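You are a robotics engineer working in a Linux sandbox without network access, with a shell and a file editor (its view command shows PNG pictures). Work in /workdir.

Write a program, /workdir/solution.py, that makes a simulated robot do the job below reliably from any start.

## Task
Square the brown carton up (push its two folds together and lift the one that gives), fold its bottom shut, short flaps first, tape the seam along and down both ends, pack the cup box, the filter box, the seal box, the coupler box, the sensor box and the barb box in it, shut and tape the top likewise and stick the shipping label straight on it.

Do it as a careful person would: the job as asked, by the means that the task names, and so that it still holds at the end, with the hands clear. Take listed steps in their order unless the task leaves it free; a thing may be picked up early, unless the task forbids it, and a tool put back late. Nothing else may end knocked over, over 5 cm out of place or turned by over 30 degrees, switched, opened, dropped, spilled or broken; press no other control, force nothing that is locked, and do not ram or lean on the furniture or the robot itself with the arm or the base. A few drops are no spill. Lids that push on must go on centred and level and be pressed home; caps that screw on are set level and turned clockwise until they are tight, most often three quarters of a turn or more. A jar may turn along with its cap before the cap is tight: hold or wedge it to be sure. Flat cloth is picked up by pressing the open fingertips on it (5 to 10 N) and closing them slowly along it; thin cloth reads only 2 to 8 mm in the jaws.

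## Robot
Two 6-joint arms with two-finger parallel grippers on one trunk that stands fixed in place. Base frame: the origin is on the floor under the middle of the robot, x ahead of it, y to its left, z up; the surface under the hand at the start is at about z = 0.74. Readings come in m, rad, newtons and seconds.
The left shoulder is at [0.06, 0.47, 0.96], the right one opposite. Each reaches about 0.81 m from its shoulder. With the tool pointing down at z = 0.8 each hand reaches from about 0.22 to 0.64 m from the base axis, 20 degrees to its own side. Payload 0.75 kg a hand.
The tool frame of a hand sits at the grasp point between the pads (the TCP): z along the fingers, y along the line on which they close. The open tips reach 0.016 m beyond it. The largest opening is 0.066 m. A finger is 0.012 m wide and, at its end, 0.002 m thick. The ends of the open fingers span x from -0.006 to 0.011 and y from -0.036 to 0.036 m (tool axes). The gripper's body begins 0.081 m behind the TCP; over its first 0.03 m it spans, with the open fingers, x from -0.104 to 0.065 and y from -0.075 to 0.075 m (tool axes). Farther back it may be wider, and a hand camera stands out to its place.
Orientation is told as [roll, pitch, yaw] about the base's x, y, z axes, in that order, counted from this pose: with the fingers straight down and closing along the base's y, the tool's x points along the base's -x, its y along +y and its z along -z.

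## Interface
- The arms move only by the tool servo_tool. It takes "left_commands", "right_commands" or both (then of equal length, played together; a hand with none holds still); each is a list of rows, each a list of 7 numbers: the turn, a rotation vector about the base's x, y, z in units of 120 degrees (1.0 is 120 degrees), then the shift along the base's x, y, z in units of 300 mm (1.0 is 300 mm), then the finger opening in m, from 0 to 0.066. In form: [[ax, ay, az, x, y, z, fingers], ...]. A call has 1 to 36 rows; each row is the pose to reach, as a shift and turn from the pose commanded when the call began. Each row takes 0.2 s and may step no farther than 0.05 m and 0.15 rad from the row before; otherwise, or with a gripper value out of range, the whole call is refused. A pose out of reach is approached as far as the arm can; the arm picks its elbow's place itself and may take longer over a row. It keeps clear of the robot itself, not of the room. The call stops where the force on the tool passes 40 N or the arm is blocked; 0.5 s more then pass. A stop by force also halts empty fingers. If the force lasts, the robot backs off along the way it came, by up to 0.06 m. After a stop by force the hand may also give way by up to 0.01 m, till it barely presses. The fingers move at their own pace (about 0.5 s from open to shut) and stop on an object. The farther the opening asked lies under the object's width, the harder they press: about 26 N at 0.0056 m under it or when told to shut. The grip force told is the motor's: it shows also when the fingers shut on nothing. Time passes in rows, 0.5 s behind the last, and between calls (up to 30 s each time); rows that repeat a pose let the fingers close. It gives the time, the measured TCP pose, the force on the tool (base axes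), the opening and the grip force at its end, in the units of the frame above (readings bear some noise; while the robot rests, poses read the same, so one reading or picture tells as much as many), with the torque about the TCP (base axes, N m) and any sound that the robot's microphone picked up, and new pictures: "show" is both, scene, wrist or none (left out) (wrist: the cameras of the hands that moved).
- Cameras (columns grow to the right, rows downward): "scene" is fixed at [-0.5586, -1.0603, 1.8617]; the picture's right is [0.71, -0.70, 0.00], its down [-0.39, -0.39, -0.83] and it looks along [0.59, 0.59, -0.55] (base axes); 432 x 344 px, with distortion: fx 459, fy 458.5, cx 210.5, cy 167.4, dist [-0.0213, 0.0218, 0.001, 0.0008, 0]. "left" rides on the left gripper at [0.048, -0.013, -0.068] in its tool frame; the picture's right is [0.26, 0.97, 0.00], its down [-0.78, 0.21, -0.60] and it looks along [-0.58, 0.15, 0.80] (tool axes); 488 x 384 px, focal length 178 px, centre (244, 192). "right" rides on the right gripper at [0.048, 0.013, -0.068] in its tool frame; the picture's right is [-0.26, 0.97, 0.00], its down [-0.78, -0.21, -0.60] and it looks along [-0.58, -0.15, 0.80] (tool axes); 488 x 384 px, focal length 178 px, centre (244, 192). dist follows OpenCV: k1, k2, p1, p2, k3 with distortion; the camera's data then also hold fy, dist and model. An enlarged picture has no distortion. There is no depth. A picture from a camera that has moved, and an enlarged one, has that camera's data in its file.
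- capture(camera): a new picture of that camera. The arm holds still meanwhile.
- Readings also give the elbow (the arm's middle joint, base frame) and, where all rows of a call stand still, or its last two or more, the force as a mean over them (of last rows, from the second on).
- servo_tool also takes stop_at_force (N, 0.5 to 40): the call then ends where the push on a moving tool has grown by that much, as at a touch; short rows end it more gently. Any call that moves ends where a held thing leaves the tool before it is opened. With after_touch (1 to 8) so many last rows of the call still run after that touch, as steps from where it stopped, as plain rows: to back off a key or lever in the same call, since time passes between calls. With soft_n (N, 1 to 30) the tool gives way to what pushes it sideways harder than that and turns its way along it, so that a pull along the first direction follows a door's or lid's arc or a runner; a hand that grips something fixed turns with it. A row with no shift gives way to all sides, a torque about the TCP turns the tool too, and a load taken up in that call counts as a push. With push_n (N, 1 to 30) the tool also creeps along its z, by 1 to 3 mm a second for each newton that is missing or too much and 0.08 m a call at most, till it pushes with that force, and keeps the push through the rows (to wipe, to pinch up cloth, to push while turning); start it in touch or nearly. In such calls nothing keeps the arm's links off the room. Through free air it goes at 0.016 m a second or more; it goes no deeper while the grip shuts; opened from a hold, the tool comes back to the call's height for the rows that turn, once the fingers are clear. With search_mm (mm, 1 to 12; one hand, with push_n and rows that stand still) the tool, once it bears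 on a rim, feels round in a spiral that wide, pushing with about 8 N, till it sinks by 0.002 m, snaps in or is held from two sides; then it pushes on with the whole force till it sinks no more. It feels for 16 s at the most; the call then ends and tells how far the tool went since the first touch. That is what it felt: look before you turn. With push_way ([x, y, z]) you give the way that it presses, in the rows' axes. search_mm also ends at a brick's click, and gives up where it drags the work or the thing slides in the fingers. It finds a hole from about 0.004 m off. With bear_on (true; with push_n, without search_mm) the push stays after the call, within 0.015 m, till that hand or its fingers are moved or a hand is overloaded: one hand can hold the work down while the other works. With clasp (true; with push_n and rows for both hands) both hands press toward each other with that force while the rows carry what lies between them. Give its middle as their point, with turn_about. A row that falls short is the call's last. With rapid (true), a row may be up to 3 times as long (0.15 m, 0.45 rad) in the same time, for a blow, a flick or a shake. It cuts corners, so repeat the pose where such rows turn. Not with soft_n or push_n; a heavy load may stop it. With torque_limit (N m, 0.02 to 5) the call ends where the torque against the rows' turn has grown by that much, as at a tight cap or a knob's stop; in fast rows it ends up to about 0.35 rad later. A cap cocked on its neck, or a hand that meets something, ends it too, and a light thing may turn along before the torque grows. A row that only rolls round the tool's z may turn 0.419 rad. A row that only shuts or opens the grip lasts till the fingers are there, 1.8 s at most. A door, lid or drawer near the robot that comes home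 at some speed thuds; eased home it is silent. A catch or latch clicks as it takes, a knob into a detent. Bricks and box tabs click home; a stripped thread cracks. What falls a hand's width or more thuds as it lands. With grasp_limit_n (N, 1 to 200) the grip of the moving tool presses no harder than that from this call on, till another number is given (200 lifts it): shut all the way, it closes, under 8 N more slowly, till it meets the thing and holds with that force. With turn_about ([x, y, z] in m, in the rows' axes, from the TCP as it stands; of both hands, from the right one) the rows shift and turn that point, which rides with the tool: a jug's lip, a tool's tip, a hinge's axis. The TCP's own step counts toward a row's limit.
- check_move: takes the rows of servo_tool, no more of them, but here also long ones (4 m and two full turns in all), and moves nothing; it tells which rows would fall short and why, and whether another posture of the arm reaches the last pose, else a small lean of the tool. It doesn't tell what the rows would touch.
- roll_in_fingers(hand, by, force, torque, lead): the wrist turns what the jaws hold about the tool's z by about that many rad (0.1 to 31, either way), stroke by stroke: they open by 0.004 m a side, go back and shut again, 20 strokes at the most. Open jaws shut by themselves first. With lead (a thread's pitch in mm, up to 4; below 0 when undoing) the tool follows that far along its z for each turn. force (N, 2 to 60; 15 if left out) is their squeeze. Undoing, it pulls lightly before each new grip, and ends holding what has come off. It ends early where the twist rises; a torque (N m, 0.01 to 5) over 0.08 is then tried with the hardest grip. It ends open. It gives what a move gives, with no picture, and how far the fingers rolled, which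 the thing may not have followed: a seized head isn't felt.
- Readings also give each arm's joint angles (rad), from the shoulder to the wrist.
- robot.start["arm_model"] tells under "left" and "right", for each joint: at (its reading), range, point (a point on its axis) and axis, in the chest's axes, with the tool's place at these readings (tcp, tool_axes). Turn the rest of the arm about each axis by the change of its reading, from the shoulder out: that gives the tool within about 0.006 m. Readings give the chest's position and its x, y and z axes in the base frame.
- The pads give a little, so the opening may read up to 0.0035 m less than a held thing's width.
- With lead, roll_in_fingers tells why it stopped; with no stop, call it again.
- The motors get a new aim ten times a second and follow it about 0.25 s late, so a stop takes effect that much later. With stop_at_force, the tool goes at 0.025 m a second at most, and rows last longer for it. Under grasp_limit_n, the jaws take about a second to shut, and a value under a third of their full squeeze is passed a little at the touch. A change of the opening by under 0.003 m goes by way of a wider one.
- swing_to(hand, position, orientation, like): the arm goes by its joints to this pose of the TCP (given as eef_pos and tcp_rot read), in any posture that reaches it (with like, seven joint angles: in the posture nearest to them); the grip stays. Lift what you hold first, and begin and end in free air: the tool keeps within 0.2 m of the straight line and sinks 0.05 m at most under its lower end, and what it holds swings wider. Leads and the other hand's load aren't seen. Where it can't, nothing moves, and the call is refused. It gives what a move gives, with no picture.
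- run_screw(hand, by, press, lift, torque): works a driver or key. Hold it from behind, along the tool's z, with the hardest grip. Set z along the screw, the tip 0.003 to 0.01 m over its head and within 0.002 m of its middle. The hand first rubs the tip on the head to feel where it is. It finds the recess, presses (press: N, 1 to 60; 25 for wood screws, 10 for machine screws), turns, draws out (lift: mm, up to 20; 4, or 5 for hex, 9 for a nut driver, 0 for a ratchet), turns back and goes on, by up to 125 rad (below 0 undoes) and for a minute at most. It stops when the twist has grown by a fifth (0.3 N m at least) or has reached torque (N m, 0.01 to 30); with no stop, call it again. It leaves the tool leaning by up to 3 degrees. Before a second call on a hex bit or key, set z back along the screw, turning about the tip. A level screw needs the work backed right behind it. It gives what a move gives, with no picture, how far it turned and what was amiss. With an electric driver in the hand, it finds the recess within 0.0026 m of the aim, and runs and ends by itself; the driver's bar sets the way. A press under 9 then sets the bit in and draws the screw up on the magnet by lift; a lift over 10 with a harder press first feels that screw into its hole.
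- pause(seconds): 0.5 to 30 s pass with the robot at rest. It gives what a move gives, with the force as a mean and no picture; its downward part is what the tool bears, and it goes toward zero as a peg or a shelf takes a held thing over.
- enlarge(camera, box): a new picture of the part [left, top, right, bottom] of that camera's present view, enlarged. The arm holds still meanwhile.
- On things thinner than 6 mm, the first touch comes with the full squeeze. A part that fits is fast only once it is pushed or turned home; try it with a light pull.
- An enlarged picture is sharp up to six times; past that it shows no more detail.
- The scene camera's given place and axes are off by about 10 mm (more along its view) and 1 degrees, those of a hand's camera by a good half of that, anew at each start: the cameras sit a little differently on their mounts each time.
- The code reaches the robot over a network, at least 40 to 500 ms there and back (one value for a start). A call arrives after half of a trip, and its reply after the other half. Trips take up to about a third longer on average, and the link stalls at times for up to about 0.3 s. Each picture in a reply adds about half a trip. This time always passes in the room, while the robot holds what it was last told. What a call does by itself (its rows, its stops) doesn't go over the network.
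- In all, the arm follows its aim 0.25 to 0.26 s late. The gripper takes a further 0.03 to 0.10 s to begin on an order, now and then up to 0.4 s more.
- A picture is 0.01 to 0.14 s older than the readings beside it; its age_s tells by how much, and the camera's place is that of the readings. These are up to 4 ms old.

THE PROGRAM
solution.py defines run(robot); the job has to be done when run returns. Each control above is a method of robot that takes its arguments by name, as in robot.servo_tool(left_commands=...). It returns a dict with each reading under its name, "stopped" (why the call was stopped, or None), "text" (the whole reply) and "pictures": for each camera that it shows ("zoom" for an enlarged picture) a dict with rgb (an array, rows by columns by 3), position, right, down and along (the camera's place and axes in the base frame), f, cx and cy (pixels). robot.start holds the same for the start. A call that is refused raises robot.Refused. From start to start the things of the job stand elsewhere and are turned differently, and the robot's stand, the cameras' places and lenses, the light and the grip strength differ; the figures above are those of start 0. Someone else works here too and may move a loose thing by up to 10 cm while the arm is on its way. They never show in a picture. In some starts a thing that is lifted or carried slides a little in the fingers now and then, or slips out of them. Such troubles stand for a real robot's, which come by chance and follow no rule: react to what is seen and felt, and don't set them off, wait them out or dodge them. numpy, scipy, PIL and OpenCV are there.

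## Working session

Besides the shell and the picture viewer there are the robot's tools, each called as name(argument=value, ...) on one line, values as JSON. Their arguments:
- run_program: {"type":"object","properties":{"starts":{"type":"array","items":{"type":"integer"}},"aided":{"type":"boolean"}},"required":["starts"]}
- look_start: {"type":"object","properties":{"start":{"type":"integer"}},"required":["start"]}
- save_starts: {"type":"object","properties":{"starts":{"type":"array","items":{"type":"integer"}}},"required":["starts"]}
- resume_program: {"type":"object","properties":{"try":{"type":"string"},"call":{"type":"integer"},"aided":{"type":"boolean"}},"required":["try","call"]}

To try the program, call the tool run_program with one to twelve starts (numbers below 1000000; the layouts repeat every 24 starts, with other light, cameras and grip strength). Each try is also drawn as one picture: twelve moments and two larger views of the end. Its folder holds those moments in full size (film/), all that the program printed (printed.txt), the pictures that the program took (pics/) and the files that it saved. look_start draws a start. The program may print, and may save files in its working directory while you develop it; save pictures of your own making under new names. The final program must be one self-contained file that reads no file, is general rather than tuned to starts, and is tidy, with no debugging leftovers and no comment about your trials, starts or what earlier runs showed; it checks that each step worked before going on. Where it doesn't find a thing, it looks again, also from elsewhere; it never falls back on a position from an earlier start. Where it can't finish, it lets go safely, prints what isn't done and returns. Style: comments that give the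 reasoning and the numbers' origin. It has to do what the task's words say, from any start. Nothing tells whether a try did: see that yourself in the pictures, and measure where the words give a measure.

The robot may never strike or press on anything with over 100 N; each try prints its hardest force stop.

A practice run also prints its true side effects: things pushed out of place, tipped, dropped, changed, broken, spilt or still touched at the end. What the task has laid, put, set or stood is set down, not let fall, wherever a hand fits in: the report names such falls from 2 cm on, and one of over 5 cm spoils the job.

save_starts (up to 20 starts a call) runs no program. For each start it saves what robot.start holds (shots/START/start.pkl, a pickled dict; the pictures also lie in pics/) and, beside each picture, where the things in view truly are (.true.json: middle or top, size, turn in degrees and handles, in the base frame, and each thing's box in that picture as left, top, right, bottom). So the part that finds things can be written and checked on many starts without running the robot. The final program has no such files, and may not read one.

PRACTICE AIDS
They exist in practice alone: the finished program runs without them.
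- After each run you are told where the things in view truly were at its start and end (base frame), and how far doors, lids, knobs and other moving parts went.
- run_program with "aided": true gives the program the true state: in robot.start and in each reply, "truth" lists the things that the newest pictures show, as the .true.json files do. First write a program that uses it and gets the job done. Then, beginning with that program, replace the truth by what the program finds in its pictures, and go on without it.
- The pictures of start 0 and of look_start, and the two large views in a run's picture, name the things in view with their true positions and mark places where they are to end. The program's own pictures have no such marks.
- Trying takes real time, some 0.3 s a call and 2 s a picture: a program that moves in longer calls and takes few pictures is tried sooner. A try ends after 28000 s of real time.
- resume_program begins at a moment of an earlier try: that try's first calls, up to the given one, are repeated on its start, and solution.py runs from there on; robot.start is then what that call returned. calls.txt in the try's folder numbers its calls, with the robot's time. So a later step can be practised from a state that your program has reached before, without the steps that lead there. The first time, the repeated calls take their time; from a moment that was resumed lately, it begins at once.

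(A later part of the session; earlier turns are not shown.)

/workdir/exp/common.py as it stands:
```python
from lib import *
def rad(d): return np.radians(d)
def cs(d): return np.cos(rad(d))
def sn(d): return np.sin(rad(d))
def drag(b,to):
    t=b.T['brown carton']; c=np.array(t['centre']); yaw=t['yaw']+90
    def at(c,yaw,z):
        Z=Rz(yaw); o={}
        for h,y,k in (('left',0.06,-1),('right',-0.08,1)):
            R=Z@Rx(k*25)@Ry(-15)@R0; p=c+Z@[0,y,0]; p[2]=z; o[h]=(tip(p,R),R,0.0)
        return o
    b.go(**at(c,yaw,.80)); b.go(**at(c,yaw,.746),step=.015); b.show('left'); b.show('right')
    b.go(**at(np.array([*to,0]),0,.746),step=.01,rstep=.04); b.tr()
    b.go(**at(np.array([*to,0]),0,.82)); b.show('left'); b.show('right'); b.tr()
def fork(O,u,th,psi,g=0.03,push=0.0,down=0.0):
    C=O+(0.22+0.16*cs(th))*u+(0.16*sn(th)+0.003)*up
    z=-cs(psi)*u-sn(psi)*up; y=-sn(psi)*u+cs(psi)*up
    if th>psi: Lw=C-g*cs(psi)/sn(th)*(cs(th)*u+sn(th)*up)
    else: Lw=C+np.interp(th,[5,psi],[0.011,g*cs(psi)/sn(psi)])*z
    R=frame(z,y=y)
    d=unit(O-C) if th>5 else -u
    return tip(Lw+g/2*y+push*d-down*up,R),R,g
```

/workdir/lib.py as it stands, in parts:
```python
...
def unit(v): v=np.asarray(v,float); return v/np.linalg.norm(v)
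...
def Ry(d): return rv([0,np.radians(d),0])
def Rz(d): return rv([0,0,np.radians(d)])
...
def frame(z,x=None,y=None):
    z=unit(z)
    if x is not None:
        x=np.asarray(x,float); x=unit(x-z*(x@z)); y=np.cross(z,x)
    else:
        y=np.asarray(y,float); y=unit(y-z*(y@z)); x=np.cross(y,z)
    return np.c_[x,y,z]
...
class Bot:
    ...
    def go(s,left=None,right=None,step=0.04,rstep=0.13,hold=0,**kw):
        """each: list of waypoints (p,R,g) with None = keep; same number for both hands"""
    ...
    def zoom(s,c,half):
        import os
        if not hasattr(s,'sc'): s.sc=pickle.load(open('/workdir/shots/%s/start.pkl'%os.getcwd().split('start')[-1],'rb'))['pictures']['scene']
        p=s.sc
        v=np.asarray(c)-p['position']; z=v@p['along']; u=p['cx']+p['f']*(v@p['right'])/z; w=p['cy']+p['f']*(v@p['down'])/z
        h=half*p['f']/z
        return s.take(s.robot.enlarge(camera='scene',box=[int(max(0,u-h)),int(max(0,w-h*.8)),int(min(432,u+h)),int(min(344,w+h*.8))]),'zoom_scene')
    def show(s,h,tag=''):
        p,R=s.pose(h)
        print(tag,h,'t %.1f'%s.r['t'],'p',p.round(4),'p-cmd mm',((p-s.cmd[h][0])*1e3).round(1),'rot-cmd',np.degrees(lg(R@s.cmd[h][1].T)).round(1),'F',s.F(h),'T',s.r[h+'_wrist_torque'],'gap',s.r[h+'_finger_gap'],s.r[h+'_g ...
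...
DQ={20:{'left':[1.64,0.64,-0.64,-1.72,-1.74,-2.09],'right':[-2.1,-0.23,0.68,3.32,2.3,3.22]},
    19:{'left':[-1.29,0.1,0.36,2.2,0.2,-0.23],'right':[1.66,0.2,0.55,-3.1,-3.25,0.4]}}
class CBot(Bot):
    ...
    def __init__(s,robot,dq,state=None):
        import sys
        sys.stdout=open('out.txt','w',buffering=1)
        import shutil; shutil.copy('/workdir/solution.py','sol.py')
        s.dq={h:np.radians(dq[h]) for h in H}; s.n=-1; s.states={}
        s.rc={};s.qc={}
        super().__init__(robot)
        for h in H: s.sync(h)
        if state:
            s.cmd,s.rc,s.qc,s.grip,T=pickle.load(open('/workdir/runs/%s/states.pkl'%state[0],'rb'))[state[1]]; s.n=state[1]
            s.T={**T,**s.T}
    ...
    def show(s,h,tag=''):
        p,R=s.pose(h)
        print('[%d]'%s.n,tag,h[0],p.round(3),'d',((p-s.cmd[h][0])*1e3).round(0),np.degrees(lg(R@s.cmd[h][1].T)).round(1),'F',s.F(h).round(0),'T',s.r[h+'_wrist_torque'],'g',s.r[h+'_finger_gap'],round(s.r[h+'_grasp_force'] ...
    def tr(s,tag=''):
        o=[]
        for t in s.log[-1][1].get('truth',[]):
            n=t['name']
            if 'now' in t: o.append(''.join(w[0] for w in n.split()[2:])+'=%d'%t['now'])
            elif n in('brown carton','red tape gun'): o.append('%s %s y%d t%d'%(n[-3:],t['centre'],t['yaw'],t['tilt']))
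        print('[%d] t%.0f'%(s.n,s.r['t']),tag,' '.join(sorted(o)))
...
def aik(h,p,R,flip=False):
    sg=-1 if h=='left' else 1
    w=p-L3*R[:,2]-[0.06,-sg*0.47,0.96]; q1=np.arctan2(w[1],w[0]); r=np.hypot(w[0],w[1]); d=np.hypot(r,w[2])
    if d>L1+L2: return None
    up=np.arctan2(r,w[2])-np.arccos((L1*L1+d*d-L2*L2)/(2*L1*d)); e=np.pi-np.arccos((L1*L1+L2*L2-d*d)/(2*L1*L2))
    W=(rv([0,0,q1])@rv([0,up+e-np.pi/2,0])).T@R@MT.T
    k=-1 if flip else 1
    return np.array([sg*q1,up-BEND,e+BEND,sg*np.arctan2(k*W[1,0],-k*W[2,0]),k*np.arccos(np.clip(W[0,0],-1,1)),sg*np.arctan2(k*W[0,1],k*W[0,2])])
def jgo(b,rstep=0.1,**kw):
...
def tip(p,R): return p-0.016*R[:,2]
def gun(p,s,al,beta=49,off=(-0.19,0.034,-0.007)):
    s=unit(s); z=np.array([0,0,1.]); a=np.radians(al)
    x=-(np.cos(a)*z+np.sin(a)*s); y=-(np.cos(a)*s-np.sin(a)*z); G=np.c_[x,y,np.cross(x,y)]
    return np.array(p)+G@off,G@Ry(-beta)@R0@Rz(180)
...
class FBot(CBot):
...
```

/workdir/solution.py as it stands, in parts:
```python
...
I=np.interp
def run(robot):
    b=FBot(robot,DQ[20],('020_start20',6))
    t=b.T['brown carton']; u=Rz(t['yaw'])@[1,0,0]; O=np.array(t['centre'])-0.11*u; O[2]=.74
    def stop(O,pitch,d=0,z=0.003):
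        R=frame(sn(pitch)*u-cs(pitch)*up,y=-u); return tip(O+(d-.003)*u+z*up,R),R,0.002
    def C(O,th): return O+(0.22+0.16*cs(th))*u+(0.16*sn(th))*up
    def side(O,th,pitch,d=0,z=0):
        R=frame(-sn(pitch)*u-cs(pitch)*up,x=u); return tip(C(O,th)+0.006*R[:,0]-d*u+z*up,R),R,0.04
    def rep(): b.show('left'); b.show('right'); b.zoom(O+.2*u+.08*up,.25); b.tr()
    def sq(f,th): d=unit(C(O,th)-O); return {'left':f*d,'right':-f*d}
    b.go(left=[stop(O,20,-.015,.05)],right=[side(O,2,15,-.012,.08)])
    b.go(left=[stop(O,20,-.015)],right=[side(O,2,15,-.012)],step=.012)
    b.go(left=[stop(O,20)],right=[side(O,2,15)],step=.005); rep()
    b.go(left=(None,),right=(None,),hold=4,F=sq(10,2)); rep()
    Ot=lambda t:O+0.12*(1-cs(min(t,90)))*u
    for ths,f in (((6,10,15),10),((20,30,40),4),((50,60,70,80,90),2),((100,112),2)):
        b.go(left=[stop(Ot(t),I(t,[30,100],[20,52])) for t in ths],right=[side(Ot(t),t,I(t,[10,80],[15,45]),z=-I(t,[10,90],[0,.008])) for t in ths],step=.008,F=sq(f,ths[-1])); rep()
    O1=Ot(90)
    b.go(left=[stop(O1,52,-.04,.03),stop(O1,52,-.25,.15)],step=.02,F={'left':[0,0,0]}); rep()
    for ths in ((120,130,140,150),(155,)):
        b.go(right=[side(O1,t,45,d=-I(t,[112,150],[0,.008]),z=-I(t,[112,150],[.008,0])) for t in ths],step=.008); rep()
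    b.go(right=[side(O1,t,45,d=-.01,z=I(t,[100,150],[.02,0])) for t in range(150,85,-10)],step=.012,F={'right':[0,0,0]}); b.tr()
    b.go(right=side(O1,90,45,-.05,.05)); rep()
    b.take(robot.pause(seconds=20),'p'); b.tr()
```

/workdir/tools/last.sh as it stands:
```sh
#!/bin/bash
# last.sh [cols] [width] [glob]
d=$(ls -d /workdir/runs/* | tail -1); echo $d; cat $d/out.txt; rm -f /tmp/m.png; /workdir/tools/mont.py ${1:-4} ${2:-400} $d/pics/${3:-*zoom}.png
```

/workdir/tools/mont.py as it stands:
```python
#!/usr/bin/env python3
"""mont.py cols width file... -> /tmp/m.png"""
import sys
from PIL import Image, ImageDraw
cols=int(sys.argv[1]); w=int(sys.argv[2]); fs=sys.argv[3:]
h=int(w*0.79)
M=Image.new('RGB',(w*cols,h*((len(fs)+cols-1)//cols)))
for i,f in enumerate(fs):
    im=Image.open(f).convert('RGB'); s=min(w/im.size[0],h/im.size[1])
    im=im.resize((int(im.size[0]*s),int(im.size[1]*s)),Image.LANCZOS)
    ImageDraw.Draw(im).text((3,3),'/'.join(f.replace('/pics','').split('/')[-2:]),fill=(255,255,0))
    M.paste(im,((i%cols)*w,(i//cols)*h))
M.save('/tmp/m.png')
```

```bash
cd /workdir && tools/last.sh 5 320 | sed 's/[bflr][bt]f=0 //g' | cut -c1-150
```

```text
/workdir/runs/023_start20
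[9]  l 412 217 758 | d -1 0 0 | F -3 2 1 | g 1.8
[9]  r 441 -181 760 | d 0 -1 1 | F -3 -3 2 | g 39.7
[10] t16  bw=178 gun [0.437, -0.28, 0.769] y7 t0 lw=2 ton [0.421, 0.099, 0.742] y-86 t0
[11]  l 412 210 761 | d 0 -7 3 | F -4 10 4 | g 3.3
[11]  r 442 -176 760 | d 1 4 1 | F 0 -10 1 | g 39.7
[12] t18  bw=178 gun [0.437, -0.28, 0.769] y7 t0 lw=2 ton [0.421, 0.103, 0.742] y-85 t0
[13]  l 405 189 765 | d -8 -24 7 | F -4 1 1 | g 1.9
[13]  r 425 -154 797 | d -15 25 3 | F 4 4 -2 | g 39.7
[14] t20  bw=178 gun [0.437, -0.28, 0.769] y7 t0 lw=2 ton [0.42, 0.108, 0.742] y-84 t0
[15]  l 413 183 762 | d -2 -8 5 | F 0 0 4 | g 1.9
[15]  r 432 -163 850 | d -8 10 -1 | F 4 2 -1 | g 39.7
[16] t22  bw=178 gun [0.437, -0.28, 0.769] y7 t0 lw=2 ton [0.422, 0.106, 0.742] y-85 t0
[17]  l 421 99 761 | d 1 -5 7 | F -2 2 6 | g 2.0
[17]  r 436 -143 898 | d -2 3 -1 | F -4 -3 1 | g 39.7
[18] t26  bw=178 lw=2 ton [0.434, 0.031, 0.742] y-84 t0
[19]  l 420 99 759 | d -1 -6 6 | F 0 -2 4 | g 1.9
[19]  r 431 -82 885 | d -3 4 -2 | F -3 -2 1 | g 39.7
[20] t28  bw=178 lw=2 ton [0.434, 0.031, 0.742] y-84 t0
[21]  l 404 355 900 | d 1 1 0 | F -1 0 -2 | g 1.8
[21]  r 431 -80 887 | d -3 6 -1 | F -2 -2 1 | g 39.7
[22] t32  bw=178 lw=2 ton [0.433, 0.033, 0.742] y-84 t0
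[23]  l 404 355 901 | d 1 1 1 | F 0 0 -2 | g 1.8
[23]  r 424 -12 826 | d -5 4 -1 | F -3 -4 1 | g 39.7
[24] t36  bw=178 lw=2 ton [0.433, 0.033, 0.742] y-84 t0
[25]  l 404 355 901 | d 1 1 1 | F 0 0 -3 | g 1.8
[25]  r 426 -5 815 | d -3 4 0 | F -4 -2 0 | g 39.7
[26] t37  bw=178 lw=2 ton [0.433, 0.033, 0.742] y-84 t0
[27] t42  bw=178 gun [0.44, -0.301, 0.769] y2 t0 lw=2 ton [0.433, 0.033, 0.742] y-84 t0
[28]  l 404 355 901 | d 1 1 1 | F 1 0 -2 | g 1.8
[28]  r 443 -195 956 | d 1 1 -1 | F 4 2 -1 | g 39.7
[29] t43  bw=178 gun [0.44, -0.301, 0.769] y2 t0 ton [0.433, 0.033, 0.742] y-84 t0
[30] t63  bw=178 gun [0.44, -0.301, 0.769] y2 t0 ton [0.433, 0.033, 0.742] y-84 t0
```

View /tmp/m.png

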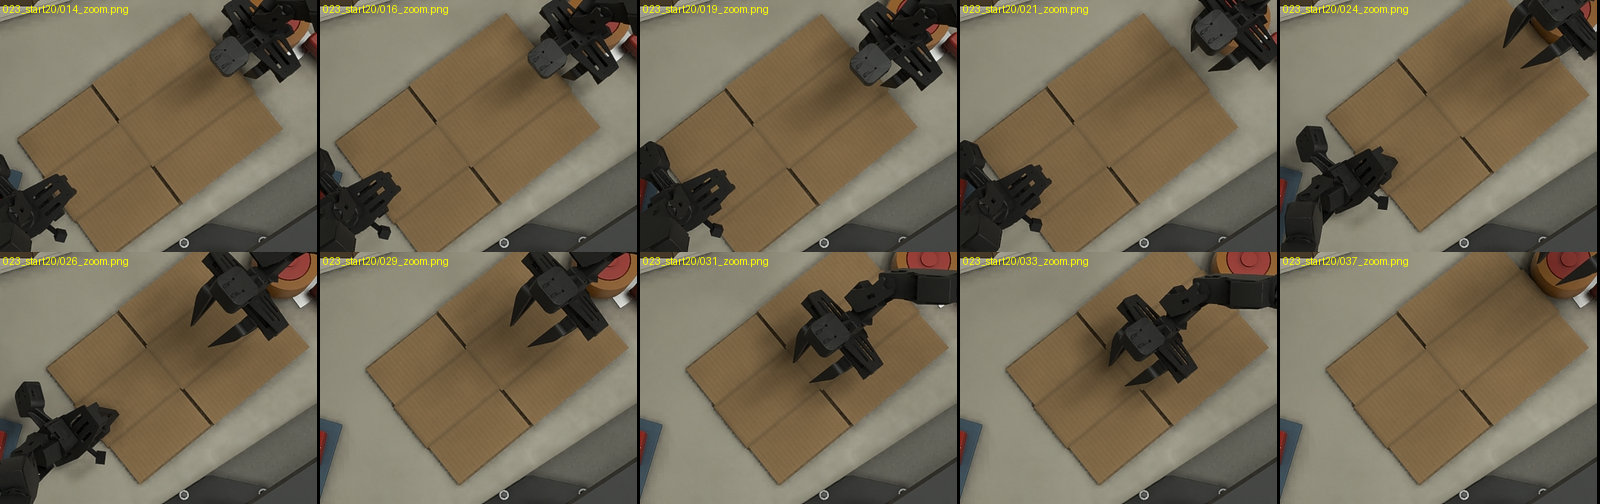

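```bash
cd /workdir && python - <<'E'
s=open('solution.py').read()
s=s.replace("def sq(f,th): d=unit(C(O,th)-O); return {'left':f*d,'right':-f*d}","def sq(f,th): d=unit(C(O,th)-O); return {'left':f*d-(5 if th<35 else 0)*up,'right':-f*d}")
s=s.replace("b.go(left=[stop(O,20,-.015)],right=[side(O,2,15,-.012)]","b.go(left=[stop(O,20,-.015)],right=[side(O,2,15,-.012,-.002)]")
s=s.replace("b.go(left=[stop(O,20)],right=[side(O,2,15)],step=.005); rep()","b.go(left=[stop(O,20,z=.001)],right=[side(O,2,15,z=-.002)],step=.005); b.go(left=(None,),hold=2,F={'left':-5*up}); rep()")
s=s.replace("((6,10,15),10),((20,30,40),4)","((6,10,15),10),((20,30),8),((35,40),3)")
s=s.replace("stop(Ot(t),I(t,[30,100],[20,52]))","stop(Ot(t),I(t,[30,100],[20,52]),z=I(t,[30,40,90],[.001,.005,.008]))")
s=s.replace("Ot=lambda t:O+0.12*(1-cs(min(t,90)))*u","Ot=lambda t:O+I(t,[40,90],[0,.12])*u")
open('solution.py','w').write(s)
E
```

```text
(no output)
```

resume_program(try="020_start20", call=6, aided=true)

```text
start 20: the program ran to its end; ended at 66 s after 27 calls; force stops 0; side effects: none; picture: runs/024_start20/film.png
truly, at the start (base frame, m): brown carton middle [0.409, 0.059, 0.742], turned -74.0 degrees; cup box middle [0.599, 0.407, 0.765], turned 135.0 degrees; brown carton inside top [0.369, 0.047, 0.823], turned -74.0 degrees; filter box middle [0.535, 0.478, 0.765], turned 128.0 degrees; seal box middle [0.539, 0.354, 0.765], turned 130.0 degrees; coupler box middle [0.475, 0.425, 0.765], turned 137.0 degrees; sensor box middle [0.479, 0.3, 0.765], turned 136.0 degrees; barb box middle [0.416, 0.372, 0.765], turned 129.0 degrees; shipping label middle [0.409, -0.455, 0.815], turned -89.0 degrees; brown carton front bottom flap middle [0.324, 0.034,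 0.742], turned to 0.0 degrees (shut 90.0, open 0.0); brown carton left bottom flap middle [0.319, 0.064, 0.748], turned to 0.0 degrees (shut 90.0, open 0.0); brown carton back bottom flap middle [0.369, -0.119, 0.751], turned to 0.0 degrees (shut 90.0, open 0.0); brown carton left wall middle [0.401, 0.088, 0.748], turned to 2.0 degrees (shut 90.0, open 0.0); brown carton back wall middle [0.454, -0.094, 0.751], turned to 178.0 degrees (shut 90.0, open 0.0); parts board middle [0.513, 0.395, 0.744], turned 132.0 degrees; brown carton left top flap middle [0.482, 0.112, 0.748], turned to 0.0 degrees (shut 90.0, open 0.0)
truly, at the end (base frame, m): brown carton middle [0.433, 0.056, 0.742], turned -84.0 degrees; cup box middle [0.599, 0.407, 0.765], turned 135.0 degrees; filter box middle [0.535, 0.478, 0.765], turned 128.0 degrees; seal box middle [0.539, 0.354, 0.765], turned 130.0 degrees; coupler box middle [0.475, 0.425, 0.765], turned 137.0 degrees; sensor box middle [0.479, 0.3, 0.765], turned 136.0 degrees; barb box middle [0.416, 0.372, 0.765], turned 129.0 degrees; shipping label middle [0.409, -0.455, 0.815], turned -89.0 degrees; brown carton right wall middle [0.444, -0.064, 0.823], turned to 83.8 degrees (shut 90.0, open 0.0); parts board middle [0.513, 0.395, 0.744], turned 132.0 degrees; brown carton right bottom flap middle [0.36, -0.073, 0.823], turned to -0.0 degrees (shut 90.0, open 0.0); red tape gun middle [0.438, -0.281, 0.769], turned 8.0 degrees; brown carton right top flap middle [0.529, -0.056, 0.823], turned to -0.0 degrees (shut 90.0, open 0.0); brown carton left wall middle [0.423, 0.158, 0.823], turned to 83.8 degrees (shut 90.0, open 0.0); brown carton left bottom flap middle [0.338, 0.15, 0.823], turned to -0.0 degrees (shut 90.0,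 open 0.0); brown carton left top flap middle [0.507, 0.167, 0.823], turned to -0.0 degrees (shut 90.0, open 0.0)
truly, parts that move: brown carton front bottom flap turns from 90 (shut) to 0 (open) degrees: 0 at the start, 0 to 0.1 on the way, 0.1 at the end; brown carton left bottom flap turns from 90 (shut) to 0 (open) degrees: 0 at the start, 0 to 0 on the way, -0 at the end; brown carton back bottom flap turns from 90 (shut) to 0 (open) degrees: 0 at the start, 0 to 0 on the way, 0 at the end; brown carton left wall turns from 90 (shut) to 0 (open) degrees: 2 at the start, 2 to 121.7 on the way, 83.8 at the end; brown carton back wall turns from 90 (shut) to 0 (open) degrees: 178 at the start, 45 to 178 on the way, 96.2 at the end; brown carton left top flap turns from 90 (shut) to 0 (open) degrees: 0 at the start, 0 to 0 on the way, -0 at the end; brown carton back top flap turns from 90 (shut) to 0 (open) degrees: 0 at the start, 0 to 0 on the way, 0 at the end; brown carton front top flap turns from 90 (shut) to 0 (open) degrees: 0 at the start, 0 to 0.1 on the way, 0.1 at the end
```

```bash
cd /workdir && tools/last.sh 6 260 | sed 's/[bflr][bt]f=0 //g' | cut -c1-150
```

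```text
/workdir/runs/024_start20
[10]  l 413 219 755 | d 0 1 -1 | F -4 3 10 | g 1.8
[10]  r 441 -180 759 | d 0 0 1 | F -3 -2 1 | g 40.0
[11] t17  bw=178 gun [0.438, -0.281, 0.769] y8 t0 lw=2 ton [0.421, 0.099, 0.742] y-86 t0
[12]  l 412 218 754 | d -1 1 -2 | F -3 16 9 | g 1.0
[12]  r 439 -172 760 | d -2 8 2 | F -3 -10 2 | g 40.0
[13] t19  bw=178 gun [0.438, -0.281, 0.769] y8 t0 lw=2 ton [0.418, 0.107, 0.742] y-85 t0
[14]  l 412 217 754 | d -1 0 -2 | F -3 14 7 | g 0.6
[14]  r 436 -170 794 | d -4 5 0 | F 4 -6 -1 | g 40.0
[15] t21  bw=171 gun [0.438, -0.281, 0.769] y8 t0 lw=8 ton [0.417, 0.106, 0.745] y-85 t2
[16]  l 412 217 754 | d -1 0 -2 | F -2 12 6 | g 0.6
[16]  r 436 -158 828 | d -3 3 -2 | F 2 -7 0 | g 40.0
[17] t23  bw=152 gun [0.438, -0.281, 0.769] y8 t0 lw=27 ton [0.418, 0.105, 0.742] y-85 t0
[18]  l 414 220 759 | d 1 1 -1 | F 2 2 -4 | g 1.1
[18]  r 437 -146 848 | d -1 0 -3 | F 1 -3 -2 | g 40.0
[19] t24  bw=142 lw=37 ton [0.418, 0.106, 0.744] y-85 t1
[20]  l 427 112 757 | d 6 9 -2 | F -4 7 1 | g 1.1
[20]  r 444 -145 913 | d 6 1 14 | F 0 -4 10 | g 40.0
[21] t28  bw=91 lw=88 rw=88 ton [0.436, -0.006, 0.746] y-84 t2
[22]  l 429 113 759 | d 8 9 1 | F -1 6 1 | g 1.8
[22]  r 440 -94 885 | d 6 -8 -3 | F -3 -8 1 | g 40.3
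[23] t31  bw=58 lw=121 rw=121 ton [0.438, -0.029, 0.753] y-85 t6
[24]  l 403 354 901 | d 0 0 1 | F 0 0 -2 | g 1.8
[24]  r 432 -84 886 | d -2 2 -1 | F -3 -3 0 | g 40.0
[25] t34  bw=71 rw=108 ton [0.43, 0.0, 0.742] y-85 t0
[26]  l 404 355 901 | d 1 1 1 | F 2 -1 -2 | g 1.8
[26]  r 433 -12 844 | d 4 4 16 | F -5 -7 13 | g 40.0
[27] t38  bw=45 rw=135 ton [0.432, 0.028, 0.742] y-85 t0
[28]  l 404 355 901 | d 1 1 1 | F 1 -1 -2 | g 1.8
[28]  r 436 -2 843 | d 8 7 29 | F -5 -9 20 | g 40.3
[29] t39  bw=45 rw=135 ton [0.436, 0.038, 0.742] y-85 t0
[30] t44  bw=96 gun [0.438, -0.281, 0.769] y8 t0 rw=83 ton [0.433, 0.056, 0.742] y-84 t0
[31]  l 404 355 902 | d 1 1 2 | F 1 0 -2 | g 1.8
[31]  r 442 -195 956 | d 0 1 -2 | F 4 2 -1 | g 39.7
[32] t45  gun [0.438, -0.281, 0.769] y8 t0 lw=83 rw=83 ton [0.433, 0.056, 0.742] y-84 t0
[33] t66  gun [0.438, -0.281, 0.769] y8 t0 lw=83 rw=83 ton [0.433, 0.056, 0.742] y-84 t0
```

View /tmp/m.png

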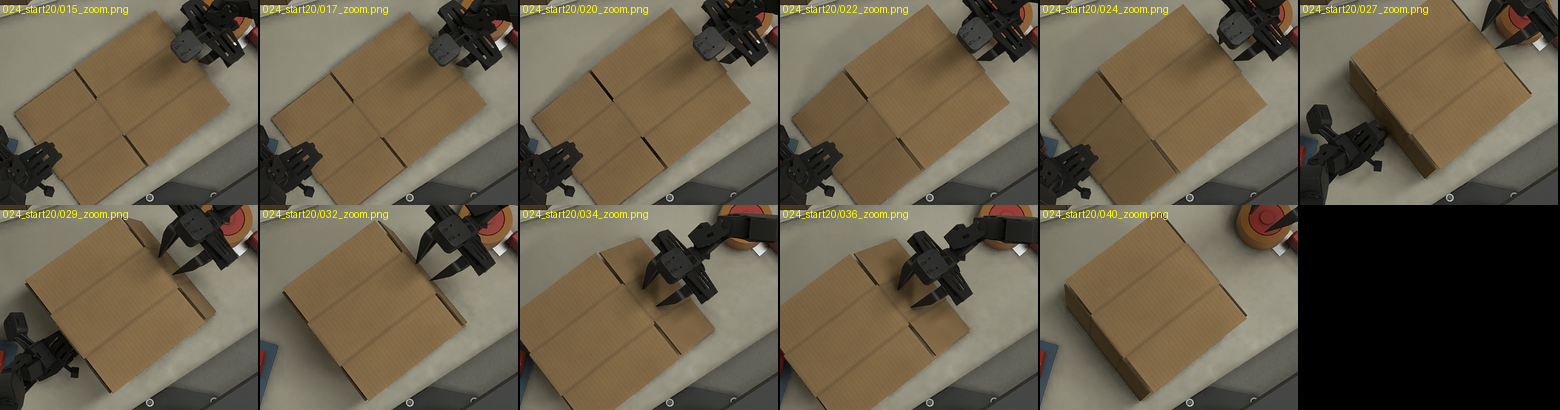

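```bash
cd /workdir
cat >> exp/common.py <<'E'
I=np.interp
def walls(b):
    T={t['name'].replace('brown carton','').strip():t for t in b.log[-1][1]['truth']}
    print('   ',{k[:1]:T[k]['centre'] for k in ('','back wall','left wall','right wall') if k in T})
E
cat > solution.py <<'E'
import sys
sys.path[:0]=["/workdir","/workdir/exp"]
from common import *
def run(robot):
    b=FBot(robot,DQ[20],('024_start20',33))
    c=np.array([0.4335,0.047,0.823]); Z=Rz(6)
    def rep(): b.show('left'); b.show('right'); b.zoom([.42,0,.88],.25); b.tr(); walls(b)
    def cl(c,Z,a,d=0):
        o={}; M=Z@Ry(a)
        for h,k in (('left',1),('right',-1)):
            R=M@frame([0,-k*cs(I(a,[0,90],[20,0])),-sn(I(a,[0,90],[20,0]))],x=-up); o[h]=(tip(c+M@[0,k*(0.1135+d)-.004,0.035],R),R,0.055)
        return o
    def both(L,**kw): return b.go(left=[x['left'] for x in L],right=[x['right'] for x in L],**kw)
    w=cl(c+.1*up,Z,0,.04); jgo(b,left=w['left'],right=w['right'])
    both([cl(c,Z,0,.02)]); both([cl(c,Z,0)],step=.006)
    y=Z[:,1]; both([cl(c,Z,0)],hold=3,F={'left':-5*y,'right':5*y}); rep()
    c1=np.array([0.42,0.02,0.74])
    hgt=lambda a:0.74+0.083*cs(a)+0.128*sn(a)
    for A in ((0,15,30,45),(60,75,90)):
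        both([cl(np.r_[(c+(c1-c)*a/90)[:2],hgt(a)+.012],Rz(6-a/15),a) for a in A],step=.01,rstep=.07); rep()
    Z=np.eye(3); c=c1+.128*up
    both([cl(c,Z,90)],step=.004); both([cl(c,Z,90,.003)],hold=3,F={'left':0*y,'right':0*y}); both([cl(c,Z,90,.04)],step=.01); rep()
    def sh(a,r=.055,d=0):
        o={}
        for h,k in (('left',1),('right',-1)):
            e=I(a,[0,90,135],[30,55,62]); R=frame([0,-k*cs(e),-sn(e)],x=-up)
            o[h]=(tip(c+[0,k*(.11-r*sn(a)+(.004+d)*cs(a)),.0425+r*cs(a)+(.004+d)*sn(a)],R),R,0.02)
        return o
    w=sh(0,d=.04); jgo(b,left=w['left'],right=w['right'])
    for top in (45,90,135):
        both([sh(a) for a in range(0,top+1,15)],step=.01); rep()
        both([sh(a,d=.005) for a in range(top,-1,-15)],step=.02); rep()
E
```

```text
(no output)
```

resume_program(try="024_start20", call=33, aided=true)

```text
start 20: the program ran to its end; ended at 108 s after 26 calls; force stops 0; side effects: none; picture: runs/025_start20/film.png
truly, at the start (base frame, m): brown carton middle [0.409, 0.059, 0.742], turned -74.0 degrees; cup box middle [0.599, 0.407, 0.765], turned 135.0 degrees; brown carton inside top [0.369, 0.047, 0.823], turned -74.0 degrees; filter box middle [0.535, 0.478, 0.765], turned 128.0 degrees; seal box middle [0.539, 0.354, 0.765], turned 130.0 degrees; coupler box middle [0.475, 0.425, 0.765], turned 137.0 degrees; sensor box middle [0.479, 0.3, 0.765], turned 136.0 degrees; barb box middle [0.416, 0.372, 0.765], turned 129.0 degrees; shipping label middle [0.409, -0.455, 0.815], turned -89.0 degrees; brown carton front bottom flap middle [0.324, 0.034, 0.742], turned to 0.0 degrees (shut 90.0, open 0.0); brown carton left bottom flap middle [0.319, 0.064, 0.748], turned to 0.0 degrees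 (shut 90.0, open 0.0); brown carton back bottom flap middle [0.369, -0.119, 0.751], turned to 0.0 degrees (shut 90.0, open 0.0); brown carton left wall middle [0.401, 0.088, 0.748], turned to 2.0 degrees (shut 90.0, open 0.0); brown carton back wall middle [0.454, -0.094, 0.751], turned to 178.0 degrees (shut 90.0, open 0.0); parts board middle [0.513, 0.395, 0.744], turned 132.0 degrees; brown carton left top flap middle [0.482, 0.112, 0.748], turned to 0.0 degrees (shut 90.0, open 0.0)
truly, at the end (base frame, m): brown carton middle [0.341, 0.02, 0.869], turned -91.0 degrees; cup box middle [0.599, 0.407, 0.765], turned 135.0 degrees; brown carton inside top [0.423, 0.019, 0.911], turned -91.0 degrees; filter box middle [0.535, 0.478, 0.765], turned 128.0 degrees; seal box middle [0.539, 0.354, 0.765], turned 130.0 degrees; coupler box middle [0.475, 0.425, 0.765], turned 137.0 degrees; sensor box middle [0.479, 0.3, 0.765], turned 136.0 degrees; barb box middle [0.416, 0.372, 0.765], turned 129.0 degrees; shipping label middle [0.409, -0.455, 0.815], turned -89.0 degrees; brown carton right bottom flap middle [0.424, -0.058, 0.929], turned to 67.4 degrees (shut 90.0, open 0.0); brown carton left bottom flap middle [0.423, 0.097, 0.94], turned to 49.8 degrees (shut 90.0, open 0.0); brown carton right wall middle [0.422, -0.096, 0.869], turned to 87.5 degrees (shut 90.0, open 0.0); brown carton left wall middle [0.424, 0.128, 0.869], turned to 87.5 degrees (shut 90.0, open 0.0); brown carton back bottom flap middle [0.505, 0.012, 0.958], turned to 0.0 degrees (shut 90.0, open 0.0); brown carton front bottom flap middle [0.342, 0.02, 0.958], turned to 0.4 degrees (shut 90.0, open 0.0); brown carton back wall middle [0.505, 0.012, 0.869], turned to 92.5 degrees (shut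 90.0, open 0.0)
truly, parts that move: brown carton front bottom flap turns from 90 (shut) to 0 (open) degrees: 0 at the start, 0 to 1.1 on the way, 0.4 at the end; brown carton left bottom flap turns from 90 (shut) to 0 (open) degrees: 0 at the start, 0 to 91.8 on the way, 49.8 at the end; brown carton back bottom flap turns from 90 (shut) to 0 (open) degrees: 0 at the start, 0 to 0 on the way, 0 at the end; brown carton left wall turns from 90 (shut) to 0 (open) degrees: 2 at the start, 2 to 135 on the way, 87.5 at the end; brown carton back wall turns from 90 (shut) to 0 (open) degrees: 178 at the start, 45 to 178 on the way, 92.5 at the end; brown carton left top flap turns from 90 (shut) to 0 (open) degrees: 0 at the start, 0 to 0 on the way, -0 at the end; brown carton back top flap turns from 90 (shut) to 0 (open) degrees: 0 at the start, 0 to 0 on the way, 0 at the end; brown carton front top flap turns from 90 (shut) to 0 (open) degrees: 0 at the start, 0 to 0.1 on the way, 0.1 at the end
```

```bash
cd /workdir && tools/last.sh 6 260 | sed 's/[bflr][bt]f=0 //g; s/gun [^]]*] y-*[0-9]* t[0-9]*//' | cut -c1-150
```

```text
/workdir/runs/025_start20
jgo left [ 0.21  0.23  2.1   1.52  1.11 -2.26]
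jgo right [ 0.37  0.48  1.68  1.41  1.17 -2.08]
[37]  l 420 170 863 | d -1 -1 0 | F -2 6 2 | g 54.7
[37]  r 450 -85 865 | d 3 0 1 | F 1 -6 2 | g 55.0
[38] t74  bw=95 lw=84 rw=84 ton [0.433, 0.058, 0.742] y-84 t0
    {'': [0.433, 0.058, 0.742], 'b': [0.435, 0.043, 0.905], 'l': [0.422, 0.162, 0.824], 'r': [0.447, -0.061, 0.823]}
[39]  l 444 158 929 | d -2 -2 1 | F -6 7 2 | g 54.4
[39]  r 461 -98 926 | d 1 0 -2 | F 1 -5 0 | g 55.1
[40] t78  bw=95 lw=84 rw=84 ton [0.368, 0.04, 0.843] y-86 t44
    {'': [0.368, 0.04, 0.843], 'b': [0.482, 0.033, 0.96], 'l': [0.418, 0.148, 0.901], 'r': [0.432, -0.075, 0.902]}
[41]  l 455 144 882 | d 0 -2 2 | F 0 5 2 | g 54.6
[41]  r 453 -113 878 | d -2 1 -2 | F 1 -6 0 | g 55.1
[42] t81  bw=89 lw=90 rw=90 ton [0.335, 0.02, 0.877] y-90 t88
    {'': [0.335, 0.02, 0.877], 'b': [0.499, 0.021, 0.884], 'l': [0.417, 0.132, 0.879], 'r': [0.417, -0.091, 0.881]}
[45]  l 456 185 867 | d 1 0 -1 | F 4 -1 -3 | g 54.5
[45]  r 456 -154 868 | d 1 -1 0 | F 3 1 -2 | g 55.1
[46] t85   lw=91 rw=91 ton [0.337, 0.02, 0.869] y-91 t90
    {'': [0.337, 0.02, 0.869], 'l': [0.421, 0.132, 0.869], 'r': [0.417, -0.091, 0.869]}
jgo left [ 0.29  0.23  1.93  1.25  1.06 -1.99]
jgo right [ 0.39  0.26  1.87  1.27  0.99 -1.94]
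[48]  l 426 112 968 | d 6 6 5 | F -4 6 3 | g 19.4
[48]  r 429 -72 967 | d 9 -6 4 | F -4 -6 3 | g 19.9
[49] t93  bw=89 lbf=35 lw=90 rbf=36 ton [0.344, 0.023, 0.869] y-91 t90
    {'': [0.344, 0.023, 0.869], 'b': [0.508, 0.024, 0.869], 'l': [0.427, 0.135, 0.869]}
[50]  l 421 154 973 | d 1 1 0 | F 3 -1 -1 | g 19.4
[50]  r 421 -112 972 | d 1 1 -1 | F 4 2 -1 | g 19.9
[51] t95  bw=88 lbf=14 lw=91 rbf=15 rw=91 ton [0.339, 0.023, 0.869] y-91 t90
    {'': [0.339, 0.023, 0.869], 'b': [0.503, 0.024, 0.869], 'l': [0.423, 0.135, 0.869], 'r': [0.419, -0.088, 0.869]}
[52]  l 425 86 933 | d 5 2 5 | F -3 4 4 | g 19.4
[52]  r 427 -48 934 | d 7 -4 6 | F -3 -8 4 | g 20.1
[53] t98  bw=88 lbf=89 lw=91 rbf=87 rw=91 ton [0.344, 0.022, 0.869] y-91 t90
    {'': [0.344, 0.022, 0.869], 'b': [0.508, 0.024, 0.869], 'l': [0.427, 0.135, 0.869], 'r': [0.425, -0.088, 0.869]}
[54]  l 421 152 973 | d 1 -1 0 | F 4 -1 -1 | g 19.4
[54]  r 422 -113 972 | d 2 0 -1 | F 5 3 -1 | g 20.3
[55] t100  bw=88 lbf=44 lw=91 rbf=43 ton [0.34, 0.022, 0.869] y-91 t90
    {'': [0.34, 0.022, 0.869], 'b': [0.504, 0.024, 0.869], 'l': [0.423, 0.135, 0.869]}
[56]  l 428 87 930 | d 8 -8 42 | F -3 7 37 | g 19.7
[56]  r 420 -49 897 | d 0 7 8 | F 3 2 6 | g 20.3
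[57] t105  bw=87 fbf=1 lbf=91 lw=92 rbf=129 ton [0.345, 0.021, 0.869] y-91 t90
    {'': [0.345, 0.021, 0.869], 'b': [0.509, 0.025, 0.869], 'l': [0.428, 0.135, 0.869]}
[58]  l 422 153 975 | d 2 0 2 | F 4 -2 -2 | g 19.4
[58]  r 422 -113 973 | d 2 0 -1 | F 3 4 0 | g 20.3
[59] t107  bw=92 lbf=49 lw=87 rbf=67 rw=87 ton [0.341, 0.02, 0.869] y-91 t90
    {'': [0.341, 0.02, 0.869], 'b': [0.505, 0.012, 0.869], 'l': [0.424, 0.128, 0.869], 'r': [0.422, -0.096, 0.869]}
```

View /tmp/m.png

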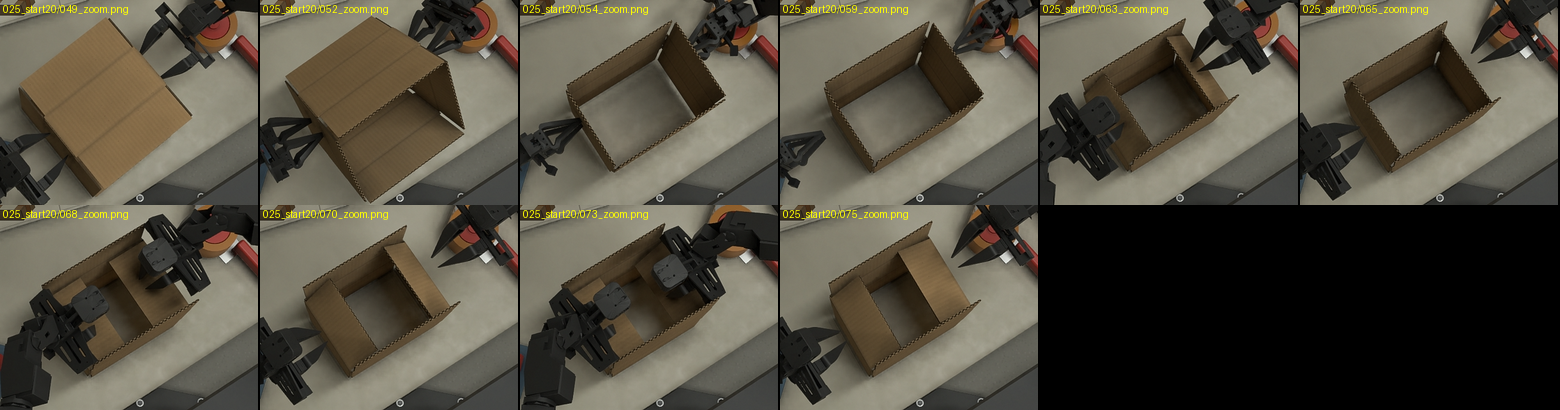

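```bash
cd /workdir
cat > tools/reach.py <<'E'
import sys; sys.path[:0]=['/workdir','/workdir/exp']
from common import *
def path(c,s,top):
    c=np.r_[c,top]
    return [(c-.135*s-.05*up,-5),(c-.125*s,-5),(c-.11*s+.012*up,5),(c-.05*s+.012*up,10),(c+.11*s+.012*up,20),(c+.125*s,45),(c+.125*s-.07*up,50)]
def marg(c,az,beta,top):
    s=np.array([cs(az),sn(az),0]); d=[];q5=[]
    for p,al in path(c,s,top):
        P,R=gun(p,s,al,beta); w=P-.2*R[:,2]-[.06,-.47,.96]; d.append(np.linalg.norm(w))
        q=aik('right',P,R); q5.append(q[4] if q is not None else np.nan)
    return max(d),min(q5),max(q5)
if __name__=='__main__':
  for beta in (49,35,20):
    for top in (.916,.836):
        print('beta',beta,'top',top)
        for c in ((.40,.1),(.42,0),(.52,.1),(.52,-.1),(.42,-.12)):
            print('  ',c,' '.join('%d:%.2f'%(az,marg(c,az,beta,top)[0]) for az in range(120,220,10)),np.round(marg(c,170,beta,top)[1:],2))
E
python tools/reach.py
```

```text
beta 49 top 0.916
   (0.4, 0.1) 120:0.84 130:0.78 140:0.73 150:0.67 160:0.68 170:0.72 180:0.75 190:0.78 200:0.82 210:0.85 [nan nan]
   (0.42, 0) 120:0.74 130:0.69 140:0.63 150:0.61 160:0.64 170:0.68 180:0.71 190:0.74 200:0.77 210:0.80 [nan nan]
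   (0.52, 0.1) 120:0.85 130:0.80 140:0.74 150:0.73 160:0.77 170:0.80 180:0.84 190:0.87 200:0.90 210:0.93 [nan nan]
   (0.52, -0.1) 120:0.67 130:0.61 140:0.62 150:0.65 160:0.69 170:0.72 180:0.75 190:0.78 200:0.81 210:0.83 [nan nan]
   (0.42, -0.12) 120:0.63 130:0.58 140:0.53 150:0.57 160:0.60 170:0.63 180:0.66 190:0.69 200:0.71 210:0.74 [nan nan]
beta 49 top 0.836
   (0.4, 0.1) 120:0.83 130:0.77 140:0.71 150:0.65 160:0.65 170:0.69 180:0.72 190:0.76 200:0.79 210:0.82 [nan nan]
   (0.42, 0) 120:0.73 130:0.67 140:0.61 150:0.57 160:0.61 170:0.65 180:0.68 190:0.72 200:0.75 210:0.77 [nan nan]
   (0.52, 0.1) 120:0.84 130:0.78 140:0.72 150:0.70 160:0.74 170:0.78 180:0.82 190:0.85 200:0.88 210:0.91 [nan nan]
   (0.52, -0.1) 120:0.65 130:0.59 140:0.59 150:0.62 160:0.66 170:0.69 180:0.73 190:0.75 200:0.78 210:0.80 [nan nan]
   (0.42, -0.12) 120:0.61 130:0.55 140:0.50 150:0.53 160:0.56 170:0.60 180:0.63 190:0.66 200:0.69 210:0.71 [0.5  1.45]
beta 35 top 0.916
   (0.4, 0.1) 120:0.79 130:0.74 140:0.68 150:0.62 160:0.64 170:0.68 180:0.72 190:0.75 200:0.79 210:0.82 [nan nan]
   (0.42, 0) 120:0.70 130:0.64 140:0.59 150:0.57 160:0.60 170:0.64 180:0.68 190:0.72 200:0.75 210:0.78 [nan nan]
   (0.52, 0.1) 120:0.81 130:0.75 140:0.69 150:0.69 160:0.73 170:0.77 180:0.81 190:0.85 200:0.88 210:0.91 [nan nan]
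   (0.52, -0.1) 120:0.62 130:0.56 140:0.58 150:0.62 160:0.65 170:0.69 180:0.73 190:0.76 200:0.79 210:0.81 [nan nan]
   (0.42, -0.12) 120:0.58 130:0.53 140:0.49 150:0.53 160:0.56 170:0.60 180:0.63 190:0.67 200:0.69 210:0.72 [0.47 1.41]
beta 35 top 0.836
   (0.4, 0.1) 120:0.78 130:0.73 140:0.67 150:0.60 160:0.61 170:0.65 180:0.69 190:0.73 200:0.77 210:0.80 [nan nan]
   (0.42, 0) 120:0.69 130:0.63 140:0.57 150:0.53 160:0.57 170:0.61 180:0.65 190:0.69 200:0.73 210:0.76 [nan nan]
   (0.52, 0.1) 120:0.80 130:0.74 140:0.67 150:0.66 160:0.71 170:0.75 180:0.79 190:0.82 200:0.86 210:0.89 [nan nan]
   (0.52, -0.1) 120:0.60 130:0.54 140:0.55 150:0.59 160:0.63 170:0.67 180:0.70 190:0.74 200:0.77 210:0.79 [nan nan]
   (0.42, -0.12) 120:0.57 130:0.51 140:0.45 150:0.49 160:0.53 170:0.57 180:0.60 190:0.64 200:0.67 210:0.70 [0.23 1.2 ]
beta 20 top 0.916
   (0.4, 0.1) 120:0.75 130:0.69 140:0.63 150:0.58 160:0.60 170:0.64 180:0.68 190:0.73 200:0.77 210:0.80 [nan nan]
   (0.42, 0) 120:0.65 130:0.60 140:0.54 150:0.53 160:0.57 170:0.61 180:0.65 190:0.69 200:0.73 210:0.76 [0.18 1.06]
   (0.52, 0.1) 120:0.76 130:0.70 140:0.65 150:0.65 160:0.69 170:0.74 180:0.78 190:0.82 200:0.86 210:0.89 [nan nan]
   (0.52, -0.1) 120:0.57 130:0.52 140:0.54 150:0.58 160:0.62 170:0.66 180:0.70 190:0.74 200:0.77 210:0.80 [nan nan]
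   (0.42, -0.12) 120:0.53 130:0.48 140:0.45 150:0.49 160:0.53 170:0.57 180:0.60 190:0.64 200:0.67 210:0.70 [0.31 1.19]
beta 20 top 0.836
   (0.4, 0.1) 120:0.74 130:0.68 140:0.62 150:0.56 160:0.58 170:0.62 180:0.66 190:0.71 200:0.75 210:0.79 [nan nan]
   (0.42, 0) 120:0.64 130:0.59 140:0.53 150:0.50 160:0.54 170:0.58 180:0.63 190:0.67 200:0.71 210:0.74 [0.24 0.98]
   (0.52, 0.1) 120:0.76 130:0.70 140:0.64 150:0.63 160:0.67 170:0.72 180:0.76 190:0.81 200:0.85 210:0.88 [nan nan]
   (0.52, -0.1) 120:0.56 130:0.50 140:0.51 150:0.56 160:0.60 170:0.64 180:0.68 190:0.72 200:0.75 210:0.78 [nan nan]
   (0.42, -0.12) 120:0.52 130:0.47 140:0.42 150:0.46 160:0.50 170:0.54 180:0.58 190:0.62 200:0.65 210:0.69 [0.43 1.11]
```

```bash
cd /workdir
cat >> exp/common.py <<'E'
def both(b,L,**kw): return b.go(**{h:[x[h] for x in L] for h in H if h in L[0]},**kw)
class Box:
    def __init__(q,c,az,top):
        q.s=np.array([cs(az),sn(az),0]); q.n=np.cross(q.s,up); q.c=np.r_[c[:2],top]
    def P(q,a,n,z): return q.c+a*q.s+n*q.n+z*up
    def V(q,a,n,z): return a*q.s+n*q.n+z*up
    def R(q,ls,ln,x): return frame(-q.V(np.tan(rad(ls)),np.tan(rad(ln)),1),x=x)
def finger(p,R,g,side):
    """TCP pose that puts the fingertip on the given side (world direction) at p"""
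    y=R[:,1]*np.sign(R[:,1]@side); return tip(p-y*(g/2+.001),R),R,g
E
cat > solution.py <<'E'
import sys
sys.path[:0]=["/workdir","/workdir/exp"]
from common import *
def run(robot):
    b=FBot(robot,DQ[20],('025_start20',46))
    def rep(): b.show('left'); b.show('right'); b.zoom([.39,-.04,.92],.2); b.tr()
    def pinch(B,z,g):
        o={}
        for h,k in (('left',1),('right',-1)):
            R=B.R(0,-15,-B.n); o[h]=(B.P(k*.1115,0,.062+z),R,g)
        return o
    Bt=lambda t:Box(np.array([.419,.0205])*(1-t)+t*np.array([.39,-.04]),89+56*t,.9165)
    w=pinch(Bt(0),.06,.05); b.go(left=(b.cmd['left'][0]+.16*up,),right=(b.cmd['right'][0]+.16*up,)); jgo(b,**w)
    both(b,[pinch(Bt(0),0,.05)],step=.02); both(b,[pinch(Bt(0),0,0)],hold=4); rep()
    both(b,[pinch(Bt(t),.012,0) for t in np.linspace(0,1,12)]+[pinch(Bt(1),0,0)],step=.008,rstep=.08)
    B=Bt(1); both(b,[pinch(B,0,.04)],hold=3); both(b,[pinch(B,.06,.04)]); rep(); walls(b)
    RL=B.R(25,8,B.n); RR=B.R(-25,-15,-B.n); g=.06
    def arc(k,a,r,d=0,n=0): return B.P(k*(.1115-r*sn(a)+(.003+d)*cs(a)),n,-.0055+r*cs(a)+(.003+d)*sn(a))
    def sh(a,d=0,z=0):
        return {'left':finger(arc(1,a,.06,d,-.005)+z*up,RL,g,B.s),'right':(tip(arc(-1,a,I(a,[0,60],[.06,.04]),d,.012)+z*up,RR),RR,.002)}
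    jgo(b,**sh(0,.015,.07)); both(b,[sh(0,.015)],step=.02)
    both(b,[sh(a) for a in range(0,89,11)],step=.01); rep()
    b.go(left=finger(B.P(-.05,-.005,0),RL,g,-B.s),step=.006); rep()
    p,R=b.cmd['right']; R2=B.R(0,-55,-up)
    def larc(k,a,r,d=0,x=0): return B.P(x,k*(.0815-r*sn(a)+(.006+d)*cs(a)),r*cs(a)+(.006+d)*sn(a))
    b.go(right=[(p+B.V(-.1,0,.04),),(p+B.V(-.12,-.05,.12),)],step=.02); rep()
    jgo(b,right=(tip(larc(-1,0,.06,.04,-.03),R2),R2,.02))
    b.go(right=[(tip(larc(-1,a,.06,0,-.03),R2),R2) for a in range(0,51,10)],step=.008); rep()
    p,R=b.cmd['left']; b.go(left=(p-.14*R[:,2],),step=.015); rep()
    R3=B.R(35,0,-up)
    def lf(a,d=0,z=0): R=B.R(35,I(a,[60,90],[25,0]),B.s); return finger(larc(1,a,I(a,[60,90],[.06,.052]),d,.05)+z*up,R,.05,B.n)
    jgo(b,left=lf(0,.015,.06)); b.go(left=lf(0,.015),step=.02)
    b.go(left=[lf(a) for a in range(0,91,10)],right=[(tip(larc(-1,min(a+50,90),.06,0,-.03),R2),R2) for a in range(0,91,10)],step=.008); rep()
    b.go(left=(None,),hold=3,F={'left':-4*up})
    p,R=b.cmd['right']; b.go(right=(p+B.V(0,-.12,.08),)); rep(); walls(b)
E
```

```text
(no output)
```

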